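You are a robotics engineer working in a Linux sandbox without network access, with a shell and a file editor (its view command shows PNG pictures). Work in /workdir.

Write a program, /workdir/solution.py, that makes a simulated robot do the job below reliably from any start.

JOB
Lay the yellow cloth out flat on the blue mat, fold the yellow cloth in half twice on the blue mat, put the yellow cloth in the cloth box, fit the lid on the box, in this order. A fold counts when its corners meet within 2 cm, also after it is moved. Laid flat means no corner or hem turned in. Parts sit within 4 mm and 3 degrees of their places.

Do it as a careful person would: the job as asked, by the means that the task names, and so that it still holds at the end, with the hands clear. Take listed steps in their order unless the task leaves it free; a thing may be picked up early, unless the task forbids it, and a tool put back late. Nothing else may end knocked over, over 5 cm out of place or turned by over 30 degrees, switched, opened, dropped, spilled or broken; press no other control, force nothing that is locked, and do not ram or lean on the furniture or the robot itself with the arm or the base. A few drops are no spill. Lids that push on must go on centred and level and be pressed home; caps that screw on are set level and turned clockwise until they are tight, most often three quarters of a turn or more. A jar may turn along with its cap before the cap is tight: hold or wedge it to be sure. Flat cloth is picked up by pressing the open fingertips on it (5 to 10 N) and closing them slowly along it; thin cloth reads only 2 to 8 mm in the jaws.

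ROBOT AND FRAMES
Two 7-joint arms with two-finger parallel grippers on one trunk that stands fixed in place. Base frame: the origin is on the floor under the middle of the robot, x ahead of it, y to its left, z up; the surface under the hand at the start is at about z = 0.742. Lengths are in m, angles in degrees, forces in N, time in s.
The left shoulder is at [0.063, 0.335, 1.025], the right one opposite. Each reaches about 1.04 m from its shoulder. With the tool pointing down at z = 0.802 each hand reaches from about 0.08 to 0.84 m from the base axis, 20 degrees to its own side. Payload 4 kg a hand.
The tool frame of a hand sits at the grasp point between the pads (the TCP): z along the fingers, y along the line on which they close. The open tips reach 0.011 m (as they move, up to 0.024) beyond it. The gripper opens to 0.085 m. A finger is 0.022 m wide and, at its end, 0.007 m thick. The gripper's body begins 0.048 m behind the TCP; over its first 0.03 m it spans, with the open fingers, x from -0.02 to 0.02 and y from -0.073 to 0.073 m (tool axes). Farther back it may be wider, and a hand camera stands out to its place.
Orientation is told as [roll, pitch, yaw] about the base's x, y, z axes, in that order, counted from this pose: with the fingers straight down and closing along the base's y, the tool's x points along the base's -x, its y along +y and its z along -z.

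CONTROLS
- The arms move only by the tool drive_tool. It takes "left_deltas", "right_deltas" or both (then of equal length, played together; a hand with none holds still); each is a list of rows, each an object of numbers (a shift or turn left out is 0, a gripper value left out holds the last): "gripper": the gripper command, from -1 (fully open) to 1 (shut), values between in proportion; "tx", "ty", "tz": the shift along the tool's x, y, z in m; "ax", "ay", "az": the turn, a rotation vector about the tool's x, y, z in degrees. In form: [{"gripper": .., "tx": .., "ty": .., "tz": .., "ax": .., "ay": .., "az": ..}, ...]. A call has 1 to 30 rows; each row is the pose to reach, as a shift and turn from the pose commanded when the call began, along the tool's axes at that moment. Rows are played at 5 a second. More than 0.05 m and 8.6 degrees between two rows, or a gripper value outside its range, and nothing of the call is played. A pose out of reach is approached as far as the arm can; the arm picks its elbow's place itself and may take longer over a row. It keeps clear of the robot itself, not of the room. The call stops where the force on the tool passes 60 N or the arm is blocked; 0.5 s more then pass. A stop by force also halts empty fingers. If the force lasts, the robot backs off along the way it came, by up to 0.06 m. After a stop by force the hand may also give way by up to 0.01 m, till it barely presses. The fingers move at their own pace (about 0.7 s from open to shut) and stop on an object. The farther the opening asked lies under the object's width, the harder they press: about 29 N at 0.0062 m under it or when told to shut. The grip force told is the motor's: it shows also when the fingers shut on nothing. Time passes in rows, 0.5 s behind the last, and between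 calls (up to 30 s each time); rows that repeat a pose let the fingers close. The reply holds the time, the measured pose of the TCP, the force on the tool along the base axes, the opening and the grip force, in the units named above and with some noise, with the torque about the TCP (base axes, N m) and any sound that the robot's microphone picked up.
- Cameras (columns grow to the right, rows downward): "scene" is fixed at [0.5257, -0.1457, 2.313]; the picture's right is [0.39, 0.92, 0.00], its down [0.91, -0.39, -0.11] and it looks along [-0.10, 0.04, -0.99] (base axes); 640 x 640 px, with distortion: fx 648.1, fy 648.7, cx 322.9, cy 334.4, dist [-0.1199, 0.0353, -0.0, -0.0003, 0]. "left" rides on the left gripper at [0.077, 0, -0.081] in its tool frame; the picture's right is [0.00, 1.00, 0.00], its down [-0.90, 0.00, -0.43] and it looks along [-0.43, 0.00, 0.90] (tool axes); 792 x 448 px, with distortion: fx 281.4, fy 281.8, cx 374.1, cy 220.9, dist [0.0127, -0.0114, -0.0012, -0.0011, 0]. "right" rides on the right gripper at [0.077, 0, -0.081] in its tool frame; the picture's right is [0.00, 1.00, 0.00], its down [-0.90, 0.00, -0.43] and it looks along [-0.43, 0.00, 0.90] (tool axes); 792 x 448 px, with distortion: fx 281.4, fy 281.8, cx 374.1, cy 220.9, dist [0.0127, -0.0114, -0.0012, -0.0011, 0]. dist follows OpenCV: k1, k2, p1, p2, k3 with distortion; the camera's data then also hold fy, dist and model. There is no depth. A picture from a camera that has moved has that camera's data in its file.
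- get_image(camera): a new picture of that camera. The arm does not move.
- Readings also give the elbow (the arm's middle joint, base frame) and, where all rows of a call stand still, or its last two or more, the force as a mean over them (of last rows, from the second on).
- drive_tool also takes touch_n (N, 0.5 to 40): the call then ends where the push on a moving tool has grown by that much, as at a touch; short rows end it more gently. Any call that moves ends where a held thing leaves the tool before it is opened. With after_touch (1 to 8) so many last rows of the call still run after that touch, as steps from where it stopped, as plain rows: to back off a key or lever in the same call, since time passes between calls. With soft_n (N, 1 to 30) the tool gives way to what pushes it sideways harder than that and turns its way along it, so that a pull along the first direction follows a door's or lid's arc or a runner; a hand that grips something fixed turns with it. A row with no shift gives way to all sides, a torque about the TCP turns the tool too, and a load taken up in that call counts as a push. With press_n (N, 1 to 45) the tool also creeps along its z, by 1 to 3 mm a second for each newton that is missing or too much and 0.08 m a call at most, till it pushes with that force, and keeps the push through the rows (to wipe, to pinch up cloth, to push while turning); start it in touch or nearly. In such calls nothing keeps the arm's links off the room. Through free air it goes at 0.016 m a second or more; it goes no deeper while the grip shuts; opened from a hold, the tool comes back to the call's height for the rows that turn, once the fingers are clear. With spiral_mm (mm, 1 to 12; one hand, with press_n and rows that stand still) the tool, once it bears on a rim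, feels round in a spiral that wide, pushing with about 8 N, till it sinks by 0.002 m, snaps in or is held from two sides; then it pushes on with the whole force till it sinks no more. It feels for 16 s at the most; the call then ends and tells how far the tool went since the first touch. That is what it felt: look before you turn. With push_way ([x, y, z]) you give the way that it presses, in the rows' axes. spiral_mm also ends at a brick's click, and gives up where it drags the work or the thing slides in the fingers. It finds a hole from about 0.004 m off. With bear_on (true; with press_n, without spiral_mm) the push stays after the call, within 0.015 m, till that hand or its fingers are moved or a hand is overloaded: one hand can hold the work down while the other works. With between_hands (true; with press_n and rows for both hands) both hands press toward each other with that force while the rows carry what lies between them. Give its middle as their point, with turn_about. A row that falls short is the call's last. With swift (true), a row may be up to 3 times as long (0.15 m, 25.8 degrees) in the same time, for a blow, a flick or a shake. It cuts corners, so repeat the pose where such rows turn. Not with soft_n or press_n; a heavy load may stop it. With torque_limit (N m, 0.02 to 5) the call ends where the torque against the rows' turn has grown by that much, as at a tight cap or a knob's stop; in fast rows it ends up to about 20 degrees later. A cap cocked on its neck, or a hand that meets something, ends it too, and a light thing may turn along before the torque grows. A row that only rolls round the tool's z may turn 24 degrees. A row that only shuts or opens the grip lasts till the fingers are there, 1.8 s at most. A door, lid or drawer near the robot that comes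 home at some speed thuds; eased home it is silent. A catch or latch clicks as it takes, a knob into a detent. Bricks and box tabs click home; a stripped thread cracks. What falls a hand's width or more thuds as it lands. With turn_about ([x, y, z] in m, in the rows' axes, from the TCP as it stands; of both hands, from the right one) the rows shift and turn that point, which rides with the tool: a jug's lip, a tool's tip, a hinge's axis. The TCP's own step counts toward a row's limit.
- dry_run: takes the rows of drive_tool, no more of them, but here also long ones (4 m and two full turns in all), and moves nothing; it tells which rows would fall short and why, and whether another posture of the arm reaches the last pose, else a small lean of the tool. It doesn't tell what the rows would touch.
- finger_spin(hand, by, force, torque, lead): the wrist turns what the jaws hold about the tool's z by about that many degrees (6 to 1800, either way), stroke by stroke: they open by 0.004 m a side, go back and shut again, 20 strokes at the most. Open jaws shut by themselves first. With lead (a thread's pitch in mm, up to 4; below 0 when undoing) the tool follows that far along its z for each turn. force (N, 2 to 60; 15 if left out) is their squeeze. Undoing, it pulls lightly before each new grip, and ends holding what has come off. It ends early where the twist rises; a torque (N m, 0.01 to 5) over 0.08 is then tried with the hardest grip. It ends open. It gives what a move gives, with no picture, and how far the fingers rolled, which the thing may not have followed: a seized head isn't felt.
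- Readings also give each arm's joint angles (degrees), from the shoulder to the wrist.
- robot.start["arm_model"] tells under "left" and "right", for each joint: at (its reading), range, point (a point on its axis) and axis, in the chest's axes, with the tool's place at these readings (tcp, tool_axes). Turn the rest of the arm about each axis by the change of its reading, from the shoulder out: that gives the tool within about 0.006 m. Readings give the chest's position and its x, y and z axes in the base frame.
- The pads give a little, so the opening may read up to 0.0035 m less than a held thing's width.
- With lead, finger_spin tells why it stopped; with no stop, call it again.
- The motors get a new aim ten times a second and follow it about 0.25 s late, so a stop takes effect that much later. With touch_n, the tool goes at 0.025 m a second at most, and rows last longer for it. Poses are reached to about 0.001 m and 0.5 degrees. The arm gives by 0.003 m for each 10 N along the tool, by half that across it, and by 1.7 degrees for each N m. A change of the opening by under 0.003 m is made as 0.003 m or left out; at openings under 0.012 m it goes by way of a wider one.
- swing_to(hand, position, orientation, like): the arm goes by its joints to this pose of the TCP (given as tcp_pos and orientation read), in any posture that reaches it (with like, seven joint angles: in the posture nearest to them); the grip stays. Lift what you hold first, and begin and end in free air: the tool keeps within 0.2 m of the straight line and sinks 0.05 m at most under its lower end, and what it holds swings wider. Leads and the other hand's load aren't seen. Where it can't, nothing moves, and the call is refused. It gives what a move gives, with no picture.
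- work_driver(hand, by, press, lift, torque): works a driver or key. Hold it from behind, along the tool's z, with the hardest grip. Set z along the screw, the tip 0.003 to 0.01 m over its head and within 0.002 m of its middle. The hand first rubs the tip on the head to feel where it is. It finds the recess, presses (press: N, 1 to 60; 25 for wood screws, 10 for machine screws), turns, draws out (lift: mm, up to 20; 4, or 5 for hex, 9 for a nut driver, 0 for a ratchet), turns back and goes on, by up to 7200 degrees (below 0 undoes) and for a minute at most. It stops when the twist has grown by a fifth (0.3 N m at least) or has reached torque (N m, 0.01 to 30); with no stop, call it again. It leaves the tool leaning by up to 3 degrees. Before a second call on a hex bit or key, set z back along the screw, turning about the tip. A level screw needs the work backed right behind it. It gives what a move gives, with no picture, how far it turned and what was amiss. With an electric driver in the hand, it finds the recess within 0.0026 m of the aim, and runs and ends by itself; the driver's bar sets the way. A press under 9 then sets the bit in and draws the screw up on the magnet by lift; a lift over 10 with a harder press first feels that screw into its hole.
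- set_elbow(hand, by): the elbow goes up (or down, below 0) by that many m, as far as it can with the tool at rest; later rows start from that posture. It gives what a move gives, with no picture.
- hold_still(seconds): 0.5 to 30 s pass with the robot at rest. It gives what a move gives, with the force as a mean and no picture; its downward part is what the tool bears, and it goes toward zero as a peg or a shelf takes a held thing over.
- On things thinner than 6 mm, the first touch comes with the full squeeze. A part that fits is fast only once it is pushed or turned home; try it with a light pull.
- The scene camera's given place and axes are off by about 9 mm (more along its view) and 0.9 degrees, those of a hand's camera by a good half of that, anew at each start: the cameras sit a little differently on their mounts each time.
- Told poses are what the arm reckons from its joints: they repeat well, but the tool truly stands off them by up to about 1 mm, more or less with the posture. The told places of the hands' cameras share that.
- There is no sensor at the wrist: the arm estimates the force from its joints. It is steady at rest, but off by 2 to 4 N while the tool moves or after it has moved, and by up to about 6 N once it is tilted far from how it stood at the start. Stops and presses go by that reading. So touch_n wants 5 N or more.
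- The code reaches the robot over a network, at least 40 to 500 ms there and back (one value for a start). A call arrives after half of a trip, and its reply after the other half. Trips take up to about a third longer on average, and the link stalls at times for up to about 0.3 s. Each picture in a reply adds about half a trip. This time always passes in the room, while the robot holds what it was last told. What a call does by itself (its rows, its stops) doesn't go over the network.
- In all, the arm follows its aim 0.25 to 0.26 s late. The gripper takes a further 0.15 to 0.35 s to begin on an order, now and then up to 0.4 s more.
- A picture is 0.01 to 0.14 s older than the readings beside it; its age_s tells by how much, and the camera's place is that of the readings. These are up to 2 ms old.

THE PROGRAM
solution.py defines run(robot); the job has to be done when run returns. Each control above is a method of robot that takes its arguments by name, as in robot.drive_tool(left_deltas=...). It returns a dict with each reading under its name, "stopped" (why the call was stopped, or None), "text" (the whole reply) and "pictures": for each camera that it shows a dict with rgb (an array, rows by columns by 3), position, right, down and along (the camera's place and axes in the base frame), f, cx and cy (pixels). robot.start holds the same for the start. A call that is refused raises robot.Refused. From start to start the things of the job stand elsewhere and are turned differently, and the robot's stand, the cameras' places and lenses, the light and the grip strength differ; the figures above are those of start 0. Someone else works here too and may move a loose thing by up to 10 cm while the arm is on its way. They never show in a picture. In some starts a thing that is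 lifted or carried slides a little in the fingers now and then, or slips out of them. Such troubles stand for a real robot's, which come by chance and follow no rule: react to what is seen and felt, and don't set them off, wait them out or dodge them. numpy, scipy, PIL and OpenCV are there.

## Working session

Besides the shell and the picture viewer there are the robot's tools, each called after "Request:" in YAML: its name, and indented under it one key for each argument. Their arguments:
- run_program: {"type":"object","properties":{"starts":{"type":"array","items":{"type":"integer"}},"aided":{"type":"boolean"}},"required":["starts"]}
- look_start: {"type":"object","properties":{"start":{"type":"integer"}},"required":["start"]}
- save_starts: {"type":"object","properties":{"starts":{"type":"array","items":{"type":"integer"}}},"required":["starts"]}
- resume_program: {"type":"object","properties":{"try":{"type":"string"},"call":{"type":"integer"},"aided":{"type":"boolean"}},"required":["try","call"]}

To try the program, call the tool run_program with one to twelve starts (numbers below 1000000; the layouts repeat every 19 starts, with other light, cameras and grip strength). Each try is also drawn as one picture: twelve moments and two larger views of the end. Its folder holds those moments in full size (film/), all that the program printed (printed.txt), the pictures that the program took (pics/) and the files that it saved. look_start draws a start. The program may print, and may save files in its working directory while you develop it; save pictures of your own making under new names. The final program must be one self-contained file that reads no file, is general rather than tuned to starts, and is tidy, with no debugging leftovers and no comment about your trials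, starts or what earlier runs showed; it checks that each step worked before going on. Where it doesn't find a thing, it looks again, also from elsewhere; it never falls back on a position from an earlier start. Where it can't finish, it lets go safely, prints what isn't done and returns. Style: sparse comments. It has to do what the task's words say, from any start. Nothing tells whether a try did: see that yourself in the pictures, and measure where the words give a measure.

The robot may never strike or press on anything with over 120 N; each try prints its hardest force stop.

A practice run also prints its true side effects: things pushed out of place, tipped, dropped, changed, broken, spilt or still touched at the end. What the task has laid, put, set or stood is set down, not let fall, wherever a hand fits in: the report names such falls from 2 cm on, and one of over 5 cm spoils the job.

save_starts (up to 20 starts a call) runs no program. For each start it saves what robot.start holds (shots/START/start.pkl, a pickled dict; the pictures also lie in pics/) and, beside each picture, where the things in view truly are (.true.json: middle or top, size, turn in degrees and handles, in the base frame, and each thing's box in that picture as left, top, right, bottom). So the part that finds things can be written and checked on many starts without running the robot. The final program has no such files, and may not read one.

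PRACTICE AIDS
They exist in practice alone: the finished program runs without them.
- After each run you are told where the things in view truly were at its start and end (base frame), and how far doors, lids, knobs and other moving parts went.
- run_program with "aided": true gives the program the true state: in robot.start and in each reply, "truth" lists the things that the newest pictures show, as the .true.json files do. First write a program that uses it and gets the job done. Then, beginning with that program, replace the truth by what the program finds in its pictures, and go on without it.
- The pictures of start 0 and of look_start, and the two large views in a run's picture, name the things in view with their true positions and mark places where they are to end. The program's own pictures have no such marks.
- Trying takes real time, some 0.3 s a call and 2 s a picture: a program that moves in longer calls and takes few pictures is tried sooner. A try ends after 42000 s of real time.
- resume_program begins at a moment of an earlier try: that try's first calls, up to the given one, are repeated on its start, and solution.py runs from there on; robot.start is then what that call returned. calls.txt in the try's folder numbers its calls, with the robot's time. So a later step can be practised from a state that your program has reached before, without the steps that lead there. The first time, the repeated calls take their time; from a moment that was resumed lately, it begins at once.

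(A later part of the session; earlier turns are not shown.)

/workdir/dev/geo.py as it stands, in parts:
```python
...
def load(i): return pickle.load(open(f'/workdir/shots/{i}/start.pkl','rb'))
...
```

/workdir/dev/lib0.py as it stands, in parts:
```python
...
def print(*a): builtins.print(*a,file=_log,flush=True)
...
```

```bash
cd /workdir && ls -la . src dev runs && cat src/a_base.py
```

```text
.:
total 44
drwxr-xr-x  8 agent agent 4096 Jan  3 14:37 .
drwxr-xr-x 22 root  root  4096 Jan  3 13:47 ..
drwxr-xr-x  2 agent agent 4096 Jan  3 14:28 dev
drwxr-xr-x  2 agent agent 4096 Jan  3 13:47 pics
drwxr-xr-x 13 agent agent 4096 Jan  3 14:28 runs
drwxr-xr-x 21 agent agent 4096 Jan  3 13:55 shots
-rw-r--r--  1 agent agent 8804 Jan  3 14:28 solution.py
drwxr-xr-x  2 agent agent 4096 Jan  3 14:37 src
drwxr-xr-x  3 agent agent 4096 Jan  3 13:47 start0

dev:
total 52
drwxr-xr-x 2 agent agent 4096 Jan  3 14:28 .
drwxr-xr-x 8 agent agent 4096 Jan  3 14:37 ..
-rw-r--r-- 1 agent agent 1135 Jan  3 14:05 arm.py
-rw-r--r-- 1 agent agent  819 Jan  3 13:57 e1.py
-rw-r--r-- 1 agent agent 1760 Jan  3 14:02 e2.py
-rw-r--r-- 1 agent agent  736 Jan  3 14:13 e3.py
-rw-r--r-- 1 agent agent  729 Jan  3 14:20 e4.py
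-rw-r--r-- 1 agent agent 1074 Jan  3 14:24 e5.py
-rw-r--r-- 1 agent agent 1013 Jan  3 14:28 e6.py
-rw-r--r-- 1 agent agent 1231 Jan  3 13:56 geo.py
-rw-r--r-- 1 agent agent 7791 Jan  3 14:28 lib0.py
-rw-r--r-- 1 agent agent 1347 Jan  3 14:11 mont.py

runs:
total 52
drwxr-xr-x 13 agent agent 4096 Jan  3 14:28 .
drwxr-xr-x  8 agent agent 4096 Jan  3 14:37 ..
drwxr-xr-x  4 agent agent 4096 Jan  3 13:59 002_start1
drwxr-xr-x  4 agent agent 4096 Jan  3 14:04 003_start1
drwxr-xr-x  4 agent agent 4096 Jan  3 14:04 003_start11
drwxr-xr-x  4 agent agent 4096 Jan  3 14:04 003_start4
drwxr-xr-x  4 agent agent 4096 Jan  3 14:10 004_start1
drwxr-xr-x  4 agent agent 4096 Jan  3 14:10 004_start11
drwxr-xr-x  4 agent agent 4096 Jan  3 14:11 004_start4
drwxr-xr-x  4 agent agent 4096 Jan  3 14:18 005_start11
drwxr-xr-x  4 agent agent 4096 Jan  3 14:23 006_start11
drwxr-xr-x  4 agent agent 4096 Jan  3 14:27 007_start11
drwxr-xr-x  4 agent agent 4096 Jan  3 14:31 008_start11

src:
total 32
drwxr-xr-x 2 agent agent  4096 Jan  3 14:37 .
drwxr-xr-x 8 agent agent  4096 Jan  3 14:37 ..
-rw-r--r-- 1 agent agent 18791 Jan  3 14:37 a_base.py
-rw-r--r-- 1 agent agent  2606 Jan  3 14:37 dbg.py
"""Lay the cloth flat, fold it twice, put it in its box and fit the lid.

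Places are in the mat's frame: origin at its middle, x away from the robot, y to the left,
z the height over the mat. A hand's place is that of its closed fingertips.
"""
import cv2
import numpy as np
from scipy.optimize import least_squares
from scipy.spatial.transform import Rotation

HANDS = ("left", "right")
SIDE = {"left": 1, "right": -1}
OTHER = {"left": "right", "right": "left"}

TABLE_Z = 0.742
MAT = (0.487, 1.02)
CLOTH = 0.35
BOX, BOX_HEIGHT = 0.25, 0.045
LID, LID_HEIGHT = 0.254, 0.010

TIP = 0.025
WRIST = 0.335
UPPER_ARM, FOREARM = 0.421, 0.314
OPEN = 0.085
DOWN = np.diag([-1.0, 1.0, -1.0])


class Trouble(Exception):
    """A step did not work; it may be tried again."""


def heading(degrees):
    return np.array([np.cos(np.radians(degrees)), np.sin(np.radians(degrees))])


def bearing(v):
    return np.degrees(np.arctan2(v[1], v[0]))


def norm(v):
    return np.linalg.norm(v, axis=-1)


def unit(v):
    return v / np.maximum(norm(v), 1e-9)[..., None]


def across(v):
    return np.stack([-v[..., 1], v[..., 0]], -1)


def wrap(angle, period):
    return (angle + period / 2) % period - period / 2


def turn_z(degrees):
    return Rotation.from_euler("z", degrees, degrees=True).as_matrix()


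def at_height(xy, z):
    xy = np.asarray(xy, float)
    return np.concatenate([xy, np.broadcast_to(np.asarray(z, float)[..., None], xy.shape[:-1] + (1,))], -1)


class Frame:
    """The mat's frame within the base frame."""

    def __init__(self):
        self.origin, self.axes = np.array([0.0, 0.0, TABLE_Z]), np.eye(3)

    def shift(self, centre, yaw):
        self.origin, self.axes = self.to_base(at_height(centre, 0)), self.axes @ turn_z(yaw)

    def to_base(self, points):
        return self.origin + np.asarray(points) @ self.axes.T

    def from_base(self, points):
        return (np.asarray(points) - self.origin) @ self.axes


# ---------------------------------------------------------------- moving

def spot(xy=None, z=None, yaw=None, grip=None, tilt=None):
    """A waypoint; what is left out stays. tilt: degrees that the wrist leans toward x and y."""
    nan = np.nan
    return np.array([*((nan, nan) if xy is None else xy[:2]), nan if z is None else z, nan if yaw is None else yaw,
                     *((nan, nan) if tilt is None else tilt), nan if grip is None else grip], float)


def finger_shortfall(width):
    """How much less far the tips reach at this opening than when shut."""
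    return np.interp(width, [0, 0.02, 0.03, 0.04, 0.06, OPEN], [0, 0.0002, 0.0007, 0.0016, 0.005, 0.013])


class Arms:
    def __init__(self, robot, frame):
        self.robot, self.frame, self.reply = robot, frame, robot.start
        chest = np.array(robot.start["chest position"])
        self.shoulder = {h: chest + robot.start["arm_model"][h]["point"][1] for h in HANDS}
        self.aim, self.at = {}, {}
        self.adopt()

    def measured(self, hand):
        turn = Rotation.from_euler("xyz", self.reply[hand + "_orientation"], degrees=True).as_matrix()
        return np.array(self.reply[hand + "_tcp_pos"], float), turn @ DOWN

    def tip(self, hand):
        position, axes = self.measured(hand)
        return self.frame.from_base(position + TIP * axes[:, 2])

    def width(self, hand):
        return self.reply[hand + "_grip_width"]

    def force(self, hand):
        return np.array(self.reply[hand + "_force"]) @ self.frame.axes

    def adopt(self, hands=HANDS):
        """Take the measured poses as the commanded ones."""
        for h in hands:
            self.aim[h] = self.measured(h)
            turn = self.frame.axes.T @ self.aim[h][1] @ DOWN
            lean = np.degrees(np.arccos(np.clip(turn[2, 2], -1, 1))) * unit(turn[:2, 2])
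            yaw = bearing((self.leaning(lean).T @ turn)[:, 0])
            near, grip = (self.at[h][3], self.at[h][6]) if h in self.at else (0.0, self.width(h))
            self.at[h] = spot(self.tip(h), self.tip(h)[2], near + wrap(yaw - near, 360), grip, lean)

    @staticmethod
    def leaning(tilt):
        return Rotation.from_rotvec([-tilt[1], tilt[0], 0], degrees=True).as_matrix()

    def reaches(self, hand, tip, axes):
        arm = tip - WRIST * axes[:, 2] - self.shoulder[hand]
        length = norm(arm)
        if length > 0.72:
            return False
        at_wrist = np.arccos(np.clip((length ** 2 + FOREARM ** 2 - UPPER_ARM ** 2) / (2 * length * FOREARM), -1, 1))
        return np.degrees(np.arccos(arm @ axes[:, 2] / length) - at_wrist) < 102

    def solve(self, hand, s):
        """The TCP's pose for a waypoint, leaning toward the shoulder as far as the reach needs."""
        tip = self.frame.to_base(s[:3])
        home = unit(self.frame.from_base(self.shoulder[hand])[:2] - s[:2])

        def axes(lean):
            return self.frame.axes @ self.leaning(s[4:6] + lean * home) @ turn_z(s[3]) @ DOWN

        low, high = 0.0, 0.0 if self.reaches(hand, tip, axes(0)) else 70.0
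        while high - low > 0.1:
            middle = (low + high) / 2
            low, high = (low, middle) if self.reaches(hand, tip, axes(middle)) else (middle, high)
        return tip - TIP * axes(high)[:, 2], axes(high)

    def level_tilt(self, hand, xy, yaw):
        """The least lean that reaches xy and keeps both fingertips on the mat, or None."""
        tip = self.frame.to_base(at_height(xy, 0))
        for lean in sorted(range(-16, 17, 2), key=abs):
            tilt = lean * heading(yaw)
            if self.reaches(hand, tip, self.frame.axes @ self.leaning(tilt * 0.9) @ turn_z(yaw) @ DOWN):
                return tilt
        return None

    def move(self, paths, step=0.045, **options):
        """Lead hands through their waypoints together. Returns whether a touch ended the move."""
        paths = {h: [p] if isinstance(p, np.ndarray) else list(p) for h, p in paths.items()}
        track = {h: [self.at[h]] for h in paths}
        for k in range(max(len(p) for p in paths.values())):
            ends = {h: p[min(k, len(p) - 1)] for h, p in paths.items()}
            ends = {h: np.where(np.isnan(e), track[h][-1], e) for h, e in ends.items()}
            count = max(self.row_count(h, track[h][-1], ends[h], step) for h in paths)
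            for h in paths:
                track[h] += list(np.linspace(track[h][-1], ends[h], count + 1)[1:])
        total = len(next(iter(track.values())))
        for first in range(1, total, 30):
            if self.play({h: t[first:first + 30] for h, t in track.items()}, options):
                return True
        return False

    def row_count(self, hand, a, b, step):
        count = max(1, int(np.ceil(max(norm(b[:3] - a[:3]) / step, norm(b[3:6] - a[3:6]) / 7.5) - 1e-6)))
        while count < 200:
            poses = [self.solve(hand, s) for s in np.linspace(a, b, count + 1)]
            if all(norm(q[0] - p[0]) < 0.047 and np.trace(p[1].T @ q[1]) > 1 + 2 * np.cos(np.radians(7.8))
                   for p, q in zip(poses, poses[1:])):
                break
            count += 1 + count // 8
        return count

    def play(self, track, options):
        rows, ends = {}, {}
        for h, spots in track.items():
            position, axes = self.aim[h]
            rows[h + "_deltas"] = []
            for s in spots:
                ends[h] = self.solve(h, s)
                delta = [*(axes.T @ (ends[h][0] - position)),
                         *Rotation.from_matrix(axes.T @ ends[h][1]).as_rotvec(degrees=True),
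                         np.clip(1 - 2 * s[6] / OPEN, -1, 1)]
                rows[h + "_deltas"].append(dict(zip(("tx", "ty", "tz", "ax", "ay", "az", "gripper"), map(float, delta))))
        self.reply = self.robot.drive_tool(**rows, **options)
        stopped = self.reply["stopped"]
        for h, spots in track.items():
            self.aim[h], self.at[h] = ends[h], spots[-1].copy()
        dbg_move(self, track, options)  #DBG
        short = [h for h in track if norm(self.measured(h)[0] - ends[h][0]) > 0.015]
        if stopped or short:
            self.adopt(track)
            if stopped and "touch_n" in options and "as was asked" in stopped:
                return True
            raise Trouble(stopped or f"the {short[0]} hand fell short")
        for h in track:
            if self.at[h][2] > 0.04 and norm(self.force(h)) < 5 and norm(self.measured(h)[0] - ends[h][0]) > 0.0015:
                self.aim[h] = (self.measured(h)[0], ends[h][1])
        return False

    def wait(self, seconds):
        self.reply = self.robot.hold_still(seconds=seconds)

    def swing_home(self, hand):
        """Bring the arm into a posture with its elbow out and room to turn the wrist."""
        side = SIDE[hand]
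        position = self.shoulder[hand] + [0.32, -0.02 * side, 0.04]
        self.reply = self.robot.swing_to(hand=hand, position=[float(v) for v in position],
                                         orientation=[0, 0, 30 * side], like=[-38, 14, -50, 98, 11, 73, 130])
        self.at[hand][3] = 30 * side
        self.adopt([hand])


# ---------------------------------------------------------------- seeing

def yellowness(rgb):
    return (np.minimum(rgb[..., 0], rgb[..., 1]) - rgb[..., 2]) / (rgb.sum(-1) + 45)


def blueness(rgb):
    return np.minimum(rgb[..., 2] - rgb[..., 0], 2.5 * (rgb[..., 2] - rgb[..., 1])) / (rgb.sum(-1) + 45)


def greenness(rgb):
    return (rgb[..., 1] - np.maximum(rgb[..., 0], rgb[..., 2])) / (rgb.sum(-1) + 45)


def paleness(rgb):
    return rgb.min(-1) / (rgb.max(-1) + 40)


class View:
    """A picture with its camera. mount: the camera's error (shift, turn), in its own axes."""

    def __init__(self, picture, frame, mount, hand=None):
        self.rgb = np.asarray(picture["rgb"], np.float32)
        self.frame, self.mount, self.hand = frame, mount, hand
        self.told = np.array(picture["position"]), np.array([picture[k] for k in ("right", "down", "along")])
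        self.focal = np.array([picture["f"], picture.get("fy", picture["f"])])
        self.centre = np.array([picture["cx"], picture["cy"]])
        self.dist = np.array(picture.get("dist", np.zeros(5)), float)
        self.clear = np.ones(self.rgb.shape[:2], np.float32)
        if hand:
            self.mask_fingers()

    def mask_fingers(self):
        rgb = cv2.blur(self.rgb, (3, 3))
        dark = (rgb.max(-1) < 125) & (blueness(rgb) < 0.1) & (yellowness(rgb) < 0.12) & (greenness(rgb) < 0.1)
        dark[:int(self.centre[1] + 0.1 * self.focal[1])] = False
        self.clear[cv2.dilate(cv2.morphologyEx(dark.astype(np.uint8), cv2.MORPH_OPEN, np.ones((7, 7))), np.ones((7, 7))) > 0] = 0

    def pose(self):
        position, axes = self.told
        return (self.frame.from_base(position + self.mount[:3] @ axes),
                Rotation.from_rotvec(self.mount[3:]).as_matrix() @ axes @ self.frame.axes)

    def project(self, points):
        position, axes = self.pose()
        c = (np.asarray(points) - position) @ axes.T
        depth = np.maximum(c[..., 2], 1e-3)
        x, y = c[..., 0] / depth, c[..., 1] / depth
        k1, k2, p1, p2, k3 = self.dist
        r2 = x * x + y * y
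        gain = 1 + r2 * (k1 + r2 * (k2 + r2 * k3))
        pixels = np.stack([x * gain + 2 * p1 * x * y + p2 * (r2 + 2 * x * x),
                           y * gain + p1 * (r2 + 2 * y * y) + 2 * p2 * x * y], -1) * self.focal + self.centre
        return np.where((r2 < 2.8)[..., None], pixels, -99.0)

    def sample(self, points):
        """Colours at a 2D array of places, and whether each is in plain sight."""
        pixels = self.project(points).astype(np.float32)
        return (cv2.remap(self.rgb, pixels, None, cv2.INTER_LINEAR, borderMode=cv2.BORDER_REPLICATE),
                cv2.remap(self.clear, pixels, None, cv2.INTER_LINEAR) > 0.99)

    def sight(self, points):
        """Lines of sight to places, in the camera's axes."""
        position, axes = self.pose()
        return (points - position) @ axes.T

    def land(self, sights, z):
        position, axes = self.pose()
        rays = sights @ axes
        return position[:2] + rays[..., :2] * ((z - position[2]) / rays[..., 2])[..., None]


class Grid:
    """Square cells on a level plane; rows run along x, columns along y."""

    def __init__(self, low, high, cell):
        self.low, self.cell = np.array(low, float), cell
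        self.xy = np.stack(np.meshgrid(*[np.arange(a, b, cell) for a, b in zip(low, high)], indexing="ij"), -1)

    def place(self, row_column):
        return self.low + np.asarray(row_column) * self.cell

    def share(self, views, test, z=0.0):
        """For each cell, the share of the views that see it in which it passes the test; NaN if unseen."""
        hits, seen = 0.0, 0.0
        for view in views:
            rgb, clear = view.sample(at_height(self.xy, z))
            hits, seen = hits + (test(rgb) & clear), seen + clear
        return np.where(seen > 0, hits / np.maximum(seen, 1), np.nan)


class Slab:
    """A level rectangle with upright sides from foot to top."""

    def __init__(self, centre, yaw, size, foot, top):
        self.centre, self.yaw, self.size = np.array(centre, float), float(yaw), np.ones(2) * size
        self.foot, self.top = foot, top

    def sides(self):
        for k in range(4):
            yield heading(self.yaw + 90 * k), self.size[k % 2] / 2, self.size[1 - k % 2] / 2

    def corners(self):
        return np.array([self.centre + out * reach + across(out) * half for out, reach, half in self.sides()])


def best_rectangle(grid, share, size, yaws, allowed=True):
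    """Centre, yaw and score of the rectangle that best covers the share and ends where it ends."""
    signed = np.nan_to_num(2 * share - 1).astype(np.float32)
    radius = int((np.hypot(*size) / 2 + 0.04) / grid.cell)
    offsets = np.stack(np.mgrid[-radius:radius + 1, -radius:radius + 1], -1) * grid.cell
    best = (None, 0.0, -1.0)
    for yaw in yaws:
        beyond = np.maximum(abs(offsets @ heading(yaw)) - size[0] / 2, abs(offsets @ heading(yaw + 90)) - size[1] / 2)
        inside, ring = (beyond < 0) & (beyond > -0.03), (beyond > 0) & (beyond < 0.03)
        kernel = (inside / inside.sum() - ring / ring.sum()) / 4 + (beyond < 0) / (beyond < 0).sum() / 2
        score = np.where(allowed, cv2.filter2D(signed, -1, kernel.astype(np.float32), borderType=cv2.BORDER_CONSTANT), -1)
        peak = np.unravel_index(np.argmax(score), score.shape)
        if score[peak] > best[2]:
            best = (grid.place(peak), yaw, float(score[peak]))
    return best


def outline_marks(views, slab, tone, step, span):
    """Where each view shows the slab's outline: (view, side, height, lines of sight)."""
    marks = []
    offsets = np.linspace(-span - 0.004, span + 0.004, int((span + 0.004) / 0.00025) + 1)
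    for view in views:
        eye = view.pose()[0]
        for k, (out, reach, half) in enumerate(slab.sides()):
            z = slab.foot if (eye[:2] - slab.centre) @ out > reach else slab.top
            line = slab.centre + out * reach + np.linspace(0.02 - half, half - 0.02, 24)[:, None] * across(out)
            rgb, clear = view.sample(at_height(line[:, None] + offsets[:, None] * out, z))
            level = tone(rgb)
            drop = level[:, :-16] - level[:, 16:]
            found = []
            for i, j in enumerate(drop.argmax(1)):
                if drop[i, j] > step and clear[i, j:j + 17].all():
                    slope = np.maximum(-np.diff(level[i, j:j + 17]), 0) ** 2
                    found.append(line[i] + out * (slope @ (offsets[j:j + 16] + 0.00025) / slope.sum()))
            if len(found) >= 4:
                marks.append((view, k, z, view.sight(at_height(found, z))))
    return marks


def outline_gaps(marks, slab):
    sides = list(slab.sides())
    return np.concatenate([(view.land(sights, z) - slab.centre) @ sides[k][0] - sides[k][1] for view, k, z, sights in marks])


def fit_slabs(jobs, mounts=()):
    """Fit slabs to their outlines, and with them the given camera mounts.

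    jobs: (slab, views, tone, step). Returns for each the share of its marks that lie on the outline."""
    slabs = [job[0] for job in jobs]
    sizes = [s.size.copy() for s in slabs]
    quality = [0.0] * len(jobs)
    for span in (0.02, 0.008, 0.004):
        marks = [outline_marks(views, slab, tone, step, span) for slab, views, tone, step in jobs]
        if any(len({m[1] for m in found}) < 3 for found in marks):
            return [0.0] * len(jobs)

        def residuals(v):
            priors = []
            for i, slab in enumerate(slabs):
                slab.centre, slab.yaw, slab.size = v[4 * i:4 * i + 2] / 1000, v[4 * i + 2], sizes[i] + v[4 * i + 3] / 1000
                priors.append(v[4 * i + 3])
            for i, mount in enumerate(mounts):
                mount[:] = v[4 * len(slabs) + 6 * i:][:6] / 1000
                priors += list(mount / ([0.005] * 3 + [0.01] * 3))
            return np.concatenate([outline_gaps(m, s) / 0.001 for m, s in zip(marks, slabs)] + [priors])

        start = np.concatenate([[*s.centre * 1000, s.yaw, 0] for s in slabs] + [m * 1000 for m in mounts])
        residuals(least_squares(residuals, start, loss="soft_l1" if span > 0.01 else "cauchy", max_nfev=40).x)
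        quality = [float(np.mean(abs(outline_gaps(m, s)) < 0.002)) * min(1.0, sum(len(x[3]) for x in m) / 50)
                   for m, s in zip(marks, slabs)]
    return quality


def whiteness(rgb):
    return rgb.min(-1) / 255


def is_pale(rgb):
    return paleness(rgb) > 0.55


def locate_mat(views):
    grid = Grid((0.0, -0.9), (1.15, 0.9), 0.008)
    centre, yaw, score = best_rectangle(grid, grid.share(views, lambda c: blueness(c) > 0.1), MAT, range(-20, 21))
    return Slab(centre, yaw, MAT, 0, 0) if score > 0.1 else None


def locate_lid(views):
    grid = Grid((-0.36, -0.66), (0.36, 0.7), 0.005)
    green = np.nan_to_num(grid.share(views, lambda c: greenness(c) > 0.1, 0.025)) > 0.45
    centre, yaw, score = best_rectangle(grid, grid.share(views, is_pale, LID_HEIGHT), (LID, LID), range(-45, 45, 3),
                                        cv2.dilate(green.astype(np.uint8), np.ones((7, 7))) > 0)
    return Slab(centre, yaw, LID, LID_HEIGHT, LID_HEIGHT) if score > 0.5 else None


def locate_box(views, lid):
    grid = Grid((-0.36, -0.66), (0.36, 0.66), 0.005)
    allowed = (abs(grid.xy[..., 0]) < 0.2) & (abs(grid.xy[..., 1]) < 0.5) & (norm(grid.xy - lid.centre) > 0.18)
    share = grid.share(views, lambda c: is_pale(c) | (yellowness(c) > 0.12), BOX_HEIGHT * 0.7)
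    pale = np.nan_to_num(grid.share(views, is_pale, BOX_HEIGHT * 0.7))
    allowed &= cv2.blur(pale, (48, 48)) > 0.3
    centre, yaw, score = best_rectangle(grid, share, (BOX, BOX), range(-45, 45, 3), allowed)
    return Slab(centre, yaw, BOX, 0.002, BOX_HEIGHT) if score > 0.45 else None
```

```bash
cd /workdir && cat src/dbg.py && cat dev/lib0.py && cat dev/e6.py && cat dev/mont.py && cat /tmp/t.py
```

```text
import time as _time, json as _json, traceback as _tb
_log = open("log.txt", "w")
_T = {}
_N = [0]
def dbg(*a):
    print(*[np.round(x, 4).tolist() if isinstance(x, (np.ndarray, float)) else x for x in a], file=_log, flush=True)
def dbg_note(reply):
    for t in reply.get("truth") or []:
        _T[t["name"] + (" top" if "top" in t and t["name"] != "blue mat" else "")] = t
def dbg_move(arms, track, options):
    r = arms.reply
    for h in track:
        dbg(f"    #{_N[0]} t={r['clock']:.1f} {h[0]}", arms.tip(h), "err %.4f" % norm(arms.measured(h)[0] - arms.aim[h][0]), "yaw %.0f" % arms.at[h][3],
            "F", np.round(arms.force(h), 1), "w", r[h + "_grip_width"], r[h + "_grasp_force"], "q", np.round(r[h + "_joint angles"]).astype(int).tolist(), (r["stopped"] or "")[:110])
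    extra = [l for l in r["text"].split("\n") if "sound" in l or "reach" in l or "heard" in l]
    if extra: dbg("    !!", extra)
def dbg_truth(frame, what="yellow cloth"):
    t = _T.get(what)
    if t is None: return None
    if what == "yellow cloth":
        k = frame.from_base(np.array(t["own_corners"]))
        dbg("  TRUE cloth", np.round(k, 3), "open", t["lies_open"], "top %.3f" % (t["top_z"] - TABLE_Z)); return k
    c = frame.from_base(np.array(t.get("centre", t.get("top"))))
    dbg("  TRUE", what, c, "yaw %.1f" % wrap(t["yaw"] - bearing(frame.axes[:, 0]), 90), "tilt", t.get("tilt")); return c
class DbgRobot:
    def __init__(self, robot):
        self._r, self.start, self.Refused = robot, robot.start, robot.Refused
        dbg_note(robot.start)
    def __getattr__(self, name):
        def call(**kw):
            _N[0] += 1
            rep = getattr(self._r, name)(**kw); dbg_note(rep); return rep
        return call
def dbg_map(name, job, views, marks=(), lines=(), low=(-0.3, -0.3), high=(0.26, 0.36)):
    g = Grid(low, high, 0.001); ims = []
    for v in views:
        rgb, clear = v.sample(at_height(g.xy, 0)); im = np.ascontiguousarray((rgb * np.where(clear, 1, 0.5)[..., None])[..., ::-1].astype(np.uint8))
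        px = lambda p: tuple(int(round(x)) for x in ((np.asarray(p)[:2] - g.low) / g.cell)[::-1])
        for l in lines: cv2.polylines(im, [np.array([px(p) for p in l])], True, (0, 0, 255), 1)
        for i, m in enumerate(marks): cv2.circle(im, px(m), 5, (0, 0, 255) if i == 0 else (255, 0, 255), 1)
        ims.append(im)
    cv2.imwrite(f"m{_N[0]:03d}_{name}.jpg", np.hstack(ims), [1, 92])
def dbg_state(job):
    _json.dump(dict(origin=job.frame.origin.tolist(), axes=job.frame.axes.tolist(), mounts={k: v.tolist() for k, v in job.mounts.items()}), open("state.json", "w"))
import time, builtins
_log=open('log.txt','w')
def print(*a): builtins.print(*a,file=_log,flush=True)
import numpy as np, cv2
from scipy.spatial.transform import Rotation as Rot
R0=np.diag([-1.,1.,-1.])
def ori(roll=0,pitch=0,yaw=0): return Rot.from_euler('xyz',[roll,pitch,yaw],degrees=True).as_matrix()@R0
def gcmd(w): return float(np.clip(1-2*w/0.085,-1,1))
def rz(a):
    a=np.radians(a); return np.array([[np.cos(a),-np.sin(a),0],[np.sin(a),np.cos(a),0],[0,0,1]])
class Bot:
    def __init__(s,robot):
        s.r=robot; s.last=robot.start; s.cmd={}; s.truth={}; s.note(robot.start); s.n=0
        for h in('left','right'): s.sync(h)
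        s.w={h:robot.start[h+'_grip_width'] for h in('left','right')}
    def note(s,rep):
        if 'left_tcp_pos' in rep: s.last=rep
        for t in rep.get('truth',[]) or []:
            s.truth[t['name']+('' if 'top' not in t or t['name']=='blue mat' else ' top')]=t
    def pos(s,h): return np.array(s.last[h+'_tcp_pos'],float)
    def R(s,h): return ori(*s.last[h+'_orientation'])
    def sync(s,h): s.cmd[h]=(s.pos(h),s.R(h))
    def rows(s,h,poses):
        p0,R=s.cmd[h]; out=[]
        for p,Q,w in poses:
            t=R.T@(np.asarray(p)-p0); a=Rot.from_matrix(R.T@Q).as_rotvec(degrees=True)
            row=dict(zip(('tx','ty','tz','ax','ay','az'),map(float,[*t,*a])))
            if w is not None: row['gripper']=gcmd(w); s.w[h]=w
            out.append(row)
        return out
    def play(s,paths,**kw):
        n=max(len(v) for v in paths.values())
        paths={h:v+[v[-1]]*(n-len(v)) for h,v in paths.items()}
        for i in range(0,n,30):
            t=time.time()
            rep=s.r.drive_tool(**{h+'_deltas':s.rows(h,v[i:i+30]) for h,v in paths.items()},**kw)
            s.note(rep); s.n+=1
            for h,v in paths.items():
                e=v[i:i+30][-1]
                s.cmd[h]=(np.array(e[0],float),e[1])
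                err=np.linalg.norm(s.pos(h)-e[0])
                print(f'  [{s.n}] t={rep["clock"]:.1f} rt={time.time()-t:.1f} {h} pos',s.pos(h).round(4),'err %.4f'%err,'ori',rep[h+'_orientation'],'F',rep[h+'_force'],'w',rep[h+'_grip_width'],rep[h+'_grasp_force'],(rep['stopped'] or '')[:40],np.round(rep[h+'_joint angles']).astype(int).tolist())
                if err>0.02 and not rep['stopped']: print(rep['text']); raise SystemExit
                if rep['stopped'] or 'press_n' in kw or 'touch_n' in kw or err>0.006: s.sync(h)
            if rep['stopped']: return rep
        return rep
    def line(s,a,b,step=0.04,turn=8.0,n=None):
        rv=Rot.from_matrix(b[1]@a[1].T).as_rotvec()
        if n is None: n=max(1,int(np.ceil(max(np.linalg.norm(np.asarray(b[0])-a[0])/step,np.degrees(np.linalg.norm(rv))/turn))))
        return [(a[0]+(np.asarray(b[0])-a[0])*k/n,Rot.from_rotvec(rv*k/n).as_matrix()@a[1],b[2] if len(b)>2 else None) for k in range(1,n+1)]
    def go(s,step=0.04,opts={},**hands):
        hands={h:(v if isinstance(v,list) else [v]) for h,v in hands.items()}
        m=max(len(v) for v in hands.values()); paths={h:[] for h in hands}; cur={h:s.cmd[h] for h in hands}
        for k in range(m):
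            tg={}
            for h,v in hands.items():
                e=v[min(k,len(v)-1)]
                tg[h]=(np.array(e[0],float) if e[0] is not None else cur[h][0],e[1] if len(e)>1 and e[1] is not None else cur[h][1],e[2] if len(e)>2 else None)
            n=max(len(s.line(cur[h],tg[h],step)) for h in hands)
            for h in hands: paths[h]+=s.line(cur[h],tg[h],n=n); cur[h]=tg[h]
        return s.play(paths,**opts)
    def look(s,c):
        t=time.time(); rep=s.r.get_image(camera=c); s.note(rep); s.n+=1
        print(f'  [{s.n}] look',c,'rt=%.1f'%(time.time()-t))
        return rep['pictures'][c]
    def cloth(s):
        c=s.truth['yellow cloth']; print('CLOTH',{k:v for k,v in c.items() if k not in('box','name','corners')}); return c
    def frame(s):
        m=s.truth['blue mat']; s.o=np.array(m['top']); s.yaw=(m['yaw']+360)%360-180; s.M=rz(s.yaw)
    def W(s,x,y,z): return s.o+s.M@np.array([x,y,z])
    def pinch(s,h,p,yaw,w=0.04,f=7):
        R=ori(0,0,yaw)
        s.go(**{h:[([p[0],p[1],max(s.cmd[h][0][2],0.9)],R,w),([p[0],p[1],0.742+0.045],R,w)]})
        s.go(step=0.004,opts=dict(touch_n=6),**{h:([p[0],p[1],0.742+0.005],R)})
        c=s.cmd[h]
        s.play({h:[(c[0],c[1],ww) for ww in [w,w]+list(np.linspace(w,0,10))+[0,0]]},press_n=f)
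SH={'left':np.array([0.063,0.335,1.025]),'right':np.array([0.063,-0.335,1.025])}
def reach_ok(h,p,R):
    v=np.asarray(p)-0.31*R[:,2]-SH[h]; d=np.linalg.norm(v)
    if d>0.715: return False
    be=np.arccos(np.clip((d*d+0.314**2-0.421**2)/(2*d*0.314),-1,1)); ga=np.arccos(v@R[:,2]/d)
    return np.degrees(ga-be)<100
def lean(h,p,R):
    v=np.asarray(p)-SH[h]; ax=np.cross([0,0,-1],v); ax/=np.linalg.norm(ax)
    for a in range(0,80,3):
        Q=Rot.from_rotvec(ax*np.radians(a)).as_matrix()@R
        if reach_ok(h,p,Q): return Q
    return Q
def pick_yaw(h,ang):
    y=ang%180
    return y if h=='left' else y-180
def pinch2(s,h,p,yaw,w=0.04,f=7):
    R=ori(0,0,yaw); p=np.array([p[0],p[1],0.742])
    s.go(**{h:[(p+[0,0,0.14],lean(h,p+[0,0,0.14],R),w),(p+[0,0,0.034],R,w)]})
    s.go(step=0.005,opts=dict(touch_n=6),**{h:(p+[0,0,0.008],R)})
    c=s.cmd[h]
    s.play({h:[(c[0],c[1],ww) for ww in [0,0]]},press_n=f)
    s.go(step=0.01,**{h:(s.cmd[h][0]+[0,0,0.02],R,0)})
def corner_grasp(s,h,i,inset=0.025,w=0.04):
    c=s.truth['yellow cloth']; K=np.array(c['own_corners']); k=K[i]
    d=np.array(c['centre'])-k; d[2]=0; d/=np.linalg.norm(d)
    yaw=pick_yaw(h,np.degrees(np.arctan2(d[1],d[0]))+20)-20 if h=='left' else pick_yaw(h,np.degrees(np.arctan2(d[1],d[0]))-20)+20
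    print('grasp',h,i,k,yaw)
    pinch2(s,h,k+d*inset,yaw,w)
    return yaw
def home(b):
    for h,sg in(('left',1),('right',-1)):
        rep=b.r.swing_to(hand=h,position=[0.40,sg*0.3,1.05],orientation=[0,0,sg*45],like=[-35,14,-50,98,11,73,115])
        b.note(rep); b.sync(h); print(rep[h+'_joint angles'])

def L(b,h,x,y,z,yaw,w=None,roll=0,pitch=0):
    p=b.W(x,y,z); return (p,lean(h,p,rz(b.yaw)@Rot.from_euler('xy',[roll,pitch],degrees=True).as_matrix()@ori(0,0,yaw)),w)
def both(b,pts,half,yc=0.03,**kw):
    return b.go(left=[L(b,'left',p[0],yc+half,*p[1:]) for p in pts],right=[L(b,'right',p[0],yc-half,p[1],-p[2],*p[3:]) for p in pts],**kw)
def mc(b):
    c=b.truth['yellow cloth']; K=(np.array(c['own_corners'])-b.o)@b.M
    print('MAT',K.round(3).tolist(),'open',c['lies_open'],'top',round(c['top_z']-0.742,3)); return K
def mpinch(b,h,x,y,yaw,w,mode='manual',end=0.0):
    P=lambda z,ww=None:L(b,h,x,y,z,yaw,ww)
    b.go(**{h:[P(0.07,w),P(0.033,w)]},step=0.03)
    b.go(**{h:P(0.012)},step=0.004,opts=dict(touch_n=6))
    p,R=b.cmd[h]
    if mode=='manual':
        n=int(w/0.004)
        rows=[(p+[0,0,-0.0012],R,w)]*2
        b.play({h:rows})
        rows=[(p+[0,0,-0.0012+0.0012*k/n+0.0003*(k%2)],R,max(end,w*(1-k/n)) if w*(1-k/n)>0.011 else end) for k in range(1,n+1)]
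        b.play({h:rows+rows[-1:]*2})
    else:
        b.play({h:[(p,R,end)]*2},press_n=6)
    return P
def resync(b):
    for h in('left','right'):
        if np.linalg.norm(b.pos(h)-b.cmd[h][0])>0.0015: b.sync(h)
def touch(b,h,x,y,yaw,w,roll=0,pitch=0):
    P=lambda z,ww=None:L(b,h,x,y,z,yaw,ww,roll,pitch)
    b.go(**{h:[P(0.08,w),P(0.034,w)]},step=0.03)
    b.go(**{h:P(0.012)},step=0.004,opts=dict(touch_n=6))
    return b.cmd[h]
def ext(w): return np.interp(w,[0,0.02,0.03,0.04,0.06,0.085],[0,-0.0002,-0.0007,-0.0016,-0.005,-0.013])
def slide(b,h,p,R,w0,w1,depth,dw=0.005):
    n=max(2,int(abs(w1-w0)/dw)); ws=[w0+(w1-w0)*k/n for k in range(1,n+1)]
    ws=[(w if w>0.0119 else (0.0 if w1<w0 else 0.012)) for w in ws]
    rows=[(p+[0,0,-depth+ext(w)-ext(w0)+0.0004*(k%2)],R,w) for k,w in enumerate([w0]+ws)]
    return b.play({h:rows+rows[-1:]*2})
def run(robot):
    b=Bot(robot); b.look('scene'); b.frame(); K=mc(b)
    b.go(right=L(b,'right',-0.1,-0.35,0.3,-30))
    def view(h,x,y,yaw):
        b.go(**{h:[(b.cmd[h][0]+[0,0,0.04],),L(b,h,x,y,0.09,yaw,0.085)]}); resync(b); b.look(h); return mc(b)
    for yaw,inset in ((45,0.035),(135,0.035)):
        x,y=K[0,0]+inset*.707,K[0,1]-inset*.707
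        p,R=touch(b,'left',x,y,yaw,0.03)
        slide(b,'left',p,R,0.03,0,0.002); b.look('left')
        b.go(left=(p+[0,0,0.05],R),step=0.01); b.look('left'); mc(b)
        b.go(left=(p,R),step=0.01)
        slide(b,'left',p,R,0,0.045,0.002); K=view('left',x+0.02,y,20)
    p,R=touch(b,'left',K[3,0]-0.018,K[3,1]-0.018,135,0.0)
    slide(b,'left',p,R,0,0.06,0.002); K=view('left',K[3,0]-0.01,K[3,1]-0.02,20)
    b.go(left=L(b,'left',-0.08,0.3,0.33,10,0.085))
    for k,(dx,dy,yaw) in enumerate(((0.012,0.012,-45),(0.02,0.03,-10))):
        p,R=touch(b,'right',K[1,0]+dx,K[1,1]+dy,yaw,0.0)
        slide(b,'right',p,R,0,0.07,0.002); K=view('right',-0.16,-0.1,-10)
import sys, glob, cv2, numpy as np, os, json
sys.path.insert(0,'/workdir/dev')
from geo import proj
# usage: mont.py out height cols file...
def scene_crop(f,h):
    p=json.load(open(f[:-4]+'.json')); im=cv2.imread(f)
    c=proj(p,[0.5,0,0.8]); r=int(p['f']*0.42/(p['position'][2]-0.8))
    ang=np.degrees(np.arctan2(p['right'][0],p['right'][1]))
    M=cv2.getRotationMatrix2D((float(c[0]),float(c[1])),-ang,h/2/r); M[:,2]+=np.array([h/2,h/2])-c
    return cv2.warpAffine(im,M,(h,h),flags=cv2.INTER_CUBIC)
def tile(f,h):
    im=cv2.imread(f)
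    if f.endswith('_scene.png'): im=scene_crop(f,h)
    else: im=cv2.resize(im,(int(im.shape[1]*h/im.shape[0]),h),interpolation=cv2.INTER_AREA)
    lab=f.split('runs/')[-1].replace('/pics/',' ').replace('_start',':')[:-4]
    cv2.putText(im,lab,(3,13),0,0.42,(0,0,0),3); cv2.putText(im,lab,(3,13),0,0.42,(255,255,255),1)
    return im
def mont(fs,h=300,W=1800,out='/tmp/a.png'):
    rows=[[]]; w=0
    for f in fs:
        if f=='/': rows.append([]); w=0; continue
        t=tile(f,h)
        if w+t.shape[1]>W: rows.append([]); w=0
        rows[-1].append(t); w+=t.shape[1]
    rows=[np.hstack(r) for r in rows if r]; W=max(r.shape[1] for r in rows)
    cv2.imwrite(out,np.vstack([np.pad(r,((0,0),(0,W-r.shape[1]),(0,0))) for r in rows]))
if __name__=='__main__':
    mont(sys.argv[2:],int(sys.argv[1]))
import sys,time; sys.path.insert(0,'/workdir/dev')
from geo import load,truth
exec(open('/workdir/src/a_base.py').read())
for i in range(19):
    t0=time.time(); s=load(i); T=truth(i); fr=Frame()
    V={c:View(s['pictures'][c],fr,np.zeros(6),None if c=='scene' else c) for c in s['pictures']}
    mat=locate_mat([V['scene']]); m=[t for t in T if t['name']=='blue mat'][0]
    e0=mat.centre-m['top'][:2]
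    q=fit_slabs([(mat,[V['left'],V['right']],blueness,0.08)])
    print(i,'mat',(e0*1000).round(),((mat.centre-m['top'][:2])*1000).round(),round(wrap(mat.yaw-m['yaw'],90),1),np.round(q,2),end=' ')
    fr.shift(mat.centre,mat.yaw); vs=[V['left'],V['right']]
    lid=locate_lid(vs); box=locate_box(vs,lid) if lid else None
    for o,n in((lid,'box lid'),(box,'cloth box')):
        if o is None: print(n,'NONE',end=' '); continue
        t=[t for t in T if t['name']==n and 'centre' in t][0]; c=fr.from_base(t['centre'])[:2]; e0=o.centre-c
        q=fit_slabs([(o,vs,whiteness,0.15)]); print('|',n,(e0*1000).round(),((o.centre-c)*1000).round(),round(wrap(o.yaw+mat.yaw-t['yaw'],90),1),np.round(q,2),end=' ')
    print('%.1fs'%(time.time()-t0))
```

View /workdir/start0/pics/000_scene.png

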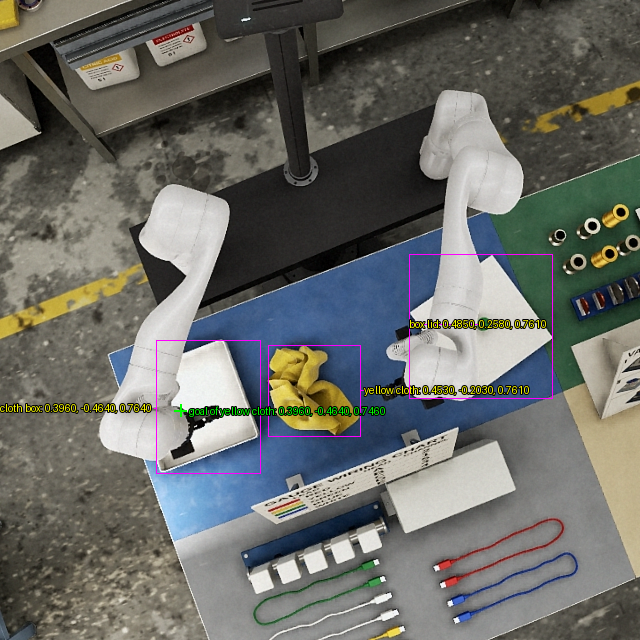

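```bash
cd /workdir && cat shots/0/pics/*scene*.true.json | python3 -c "
import json,sys
d=json.load(sys.stdin)
for t in (d if isinstance(d,list) else d.get('things',d)): print(t)" ; ls runs/008_start11 runs/008_start11/pics; cat runs/008_start11/printed.txt | tail -30; python3 dev/mont.py 300 shots/0/pics/*left.png shots/0/pics/*right.png shots/3/pics/*left.png / shots/1/pics/*scene.png shots/2/pics/*scene.png shots/3/pics/*scene.png shots/4/pics/*scene.png shots/5/pics/*scene.png shots/6/pics/*scene.png / shots/7/pics/*scene.png shots/8/pics/*scene.png shots/9/pics/*scene.png shots/10/pics/*scene.png shots/11/pics/*scene.png shots/12/pics/*scene.png
```

```text
{'name': 'yellow cloth', 'centre': [0.453, -0.203, 0.761], 'corners': [[0.363, -0.248, 0.751], [0.542, -0.259, 0.743], [0.575, -0.105, 0.743], [0.36, -0.165, 0.743]], 'top_z': 0.811, 'own_corners': [[0.423, -0.176, 0.743], [0.344, -0.227, 0.75], [0.434, -0.273, 0.743], [0.575, -0.105, 0.743]], 'lies_open': 0.25, 'box': [268, 345, 360, 436]}
{'name': 'blue mat', 'top': [0.453, -0.121, 0.742], 'size': [0.487, 1.02], 'yaw': 178.0}
{'name': 'cloth box', 'top': [0.396, -0.464, 0.746], 'size': [0.244, 0.244], 'yaw': -92.0}
{'name': 'box lid', 'centre': [0.485, 0.258, 0.761], 'size': [0.254, 0.254, 0.038], 'yaw': -78.0, 'tilt': 0, 'foot_top_z': [0.742, 0.78], 'box': [409, 254, 552, 398]}
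{'name': 'cloth box', 'centre': [0.396, -0.464, 0.764], 'size': [0.25, 0.25, 0.045], 'yaw': -92.0, 'tilt': 0, 'foot_top_z': [0.742, 0.787], 'box': [156, 340, 260, 473]}
runs/008_start11:
calls.txt
film
film.png
log.txt
pics
printed.txt
solution.py

runs/008_start11/pics:
059_left.json
059_left.png
060_scene.json
060_scene.png
066_left.json
066_left.png
069_left.json
069_left.png
074_left.json
074_left.png
079_left.json
079_left.png
082_left.json
082_left.png
087_left.json
087_left.png
093_left.json
093_left.png
101_right.json
101_right.png
107_right.json
107_right.png
```

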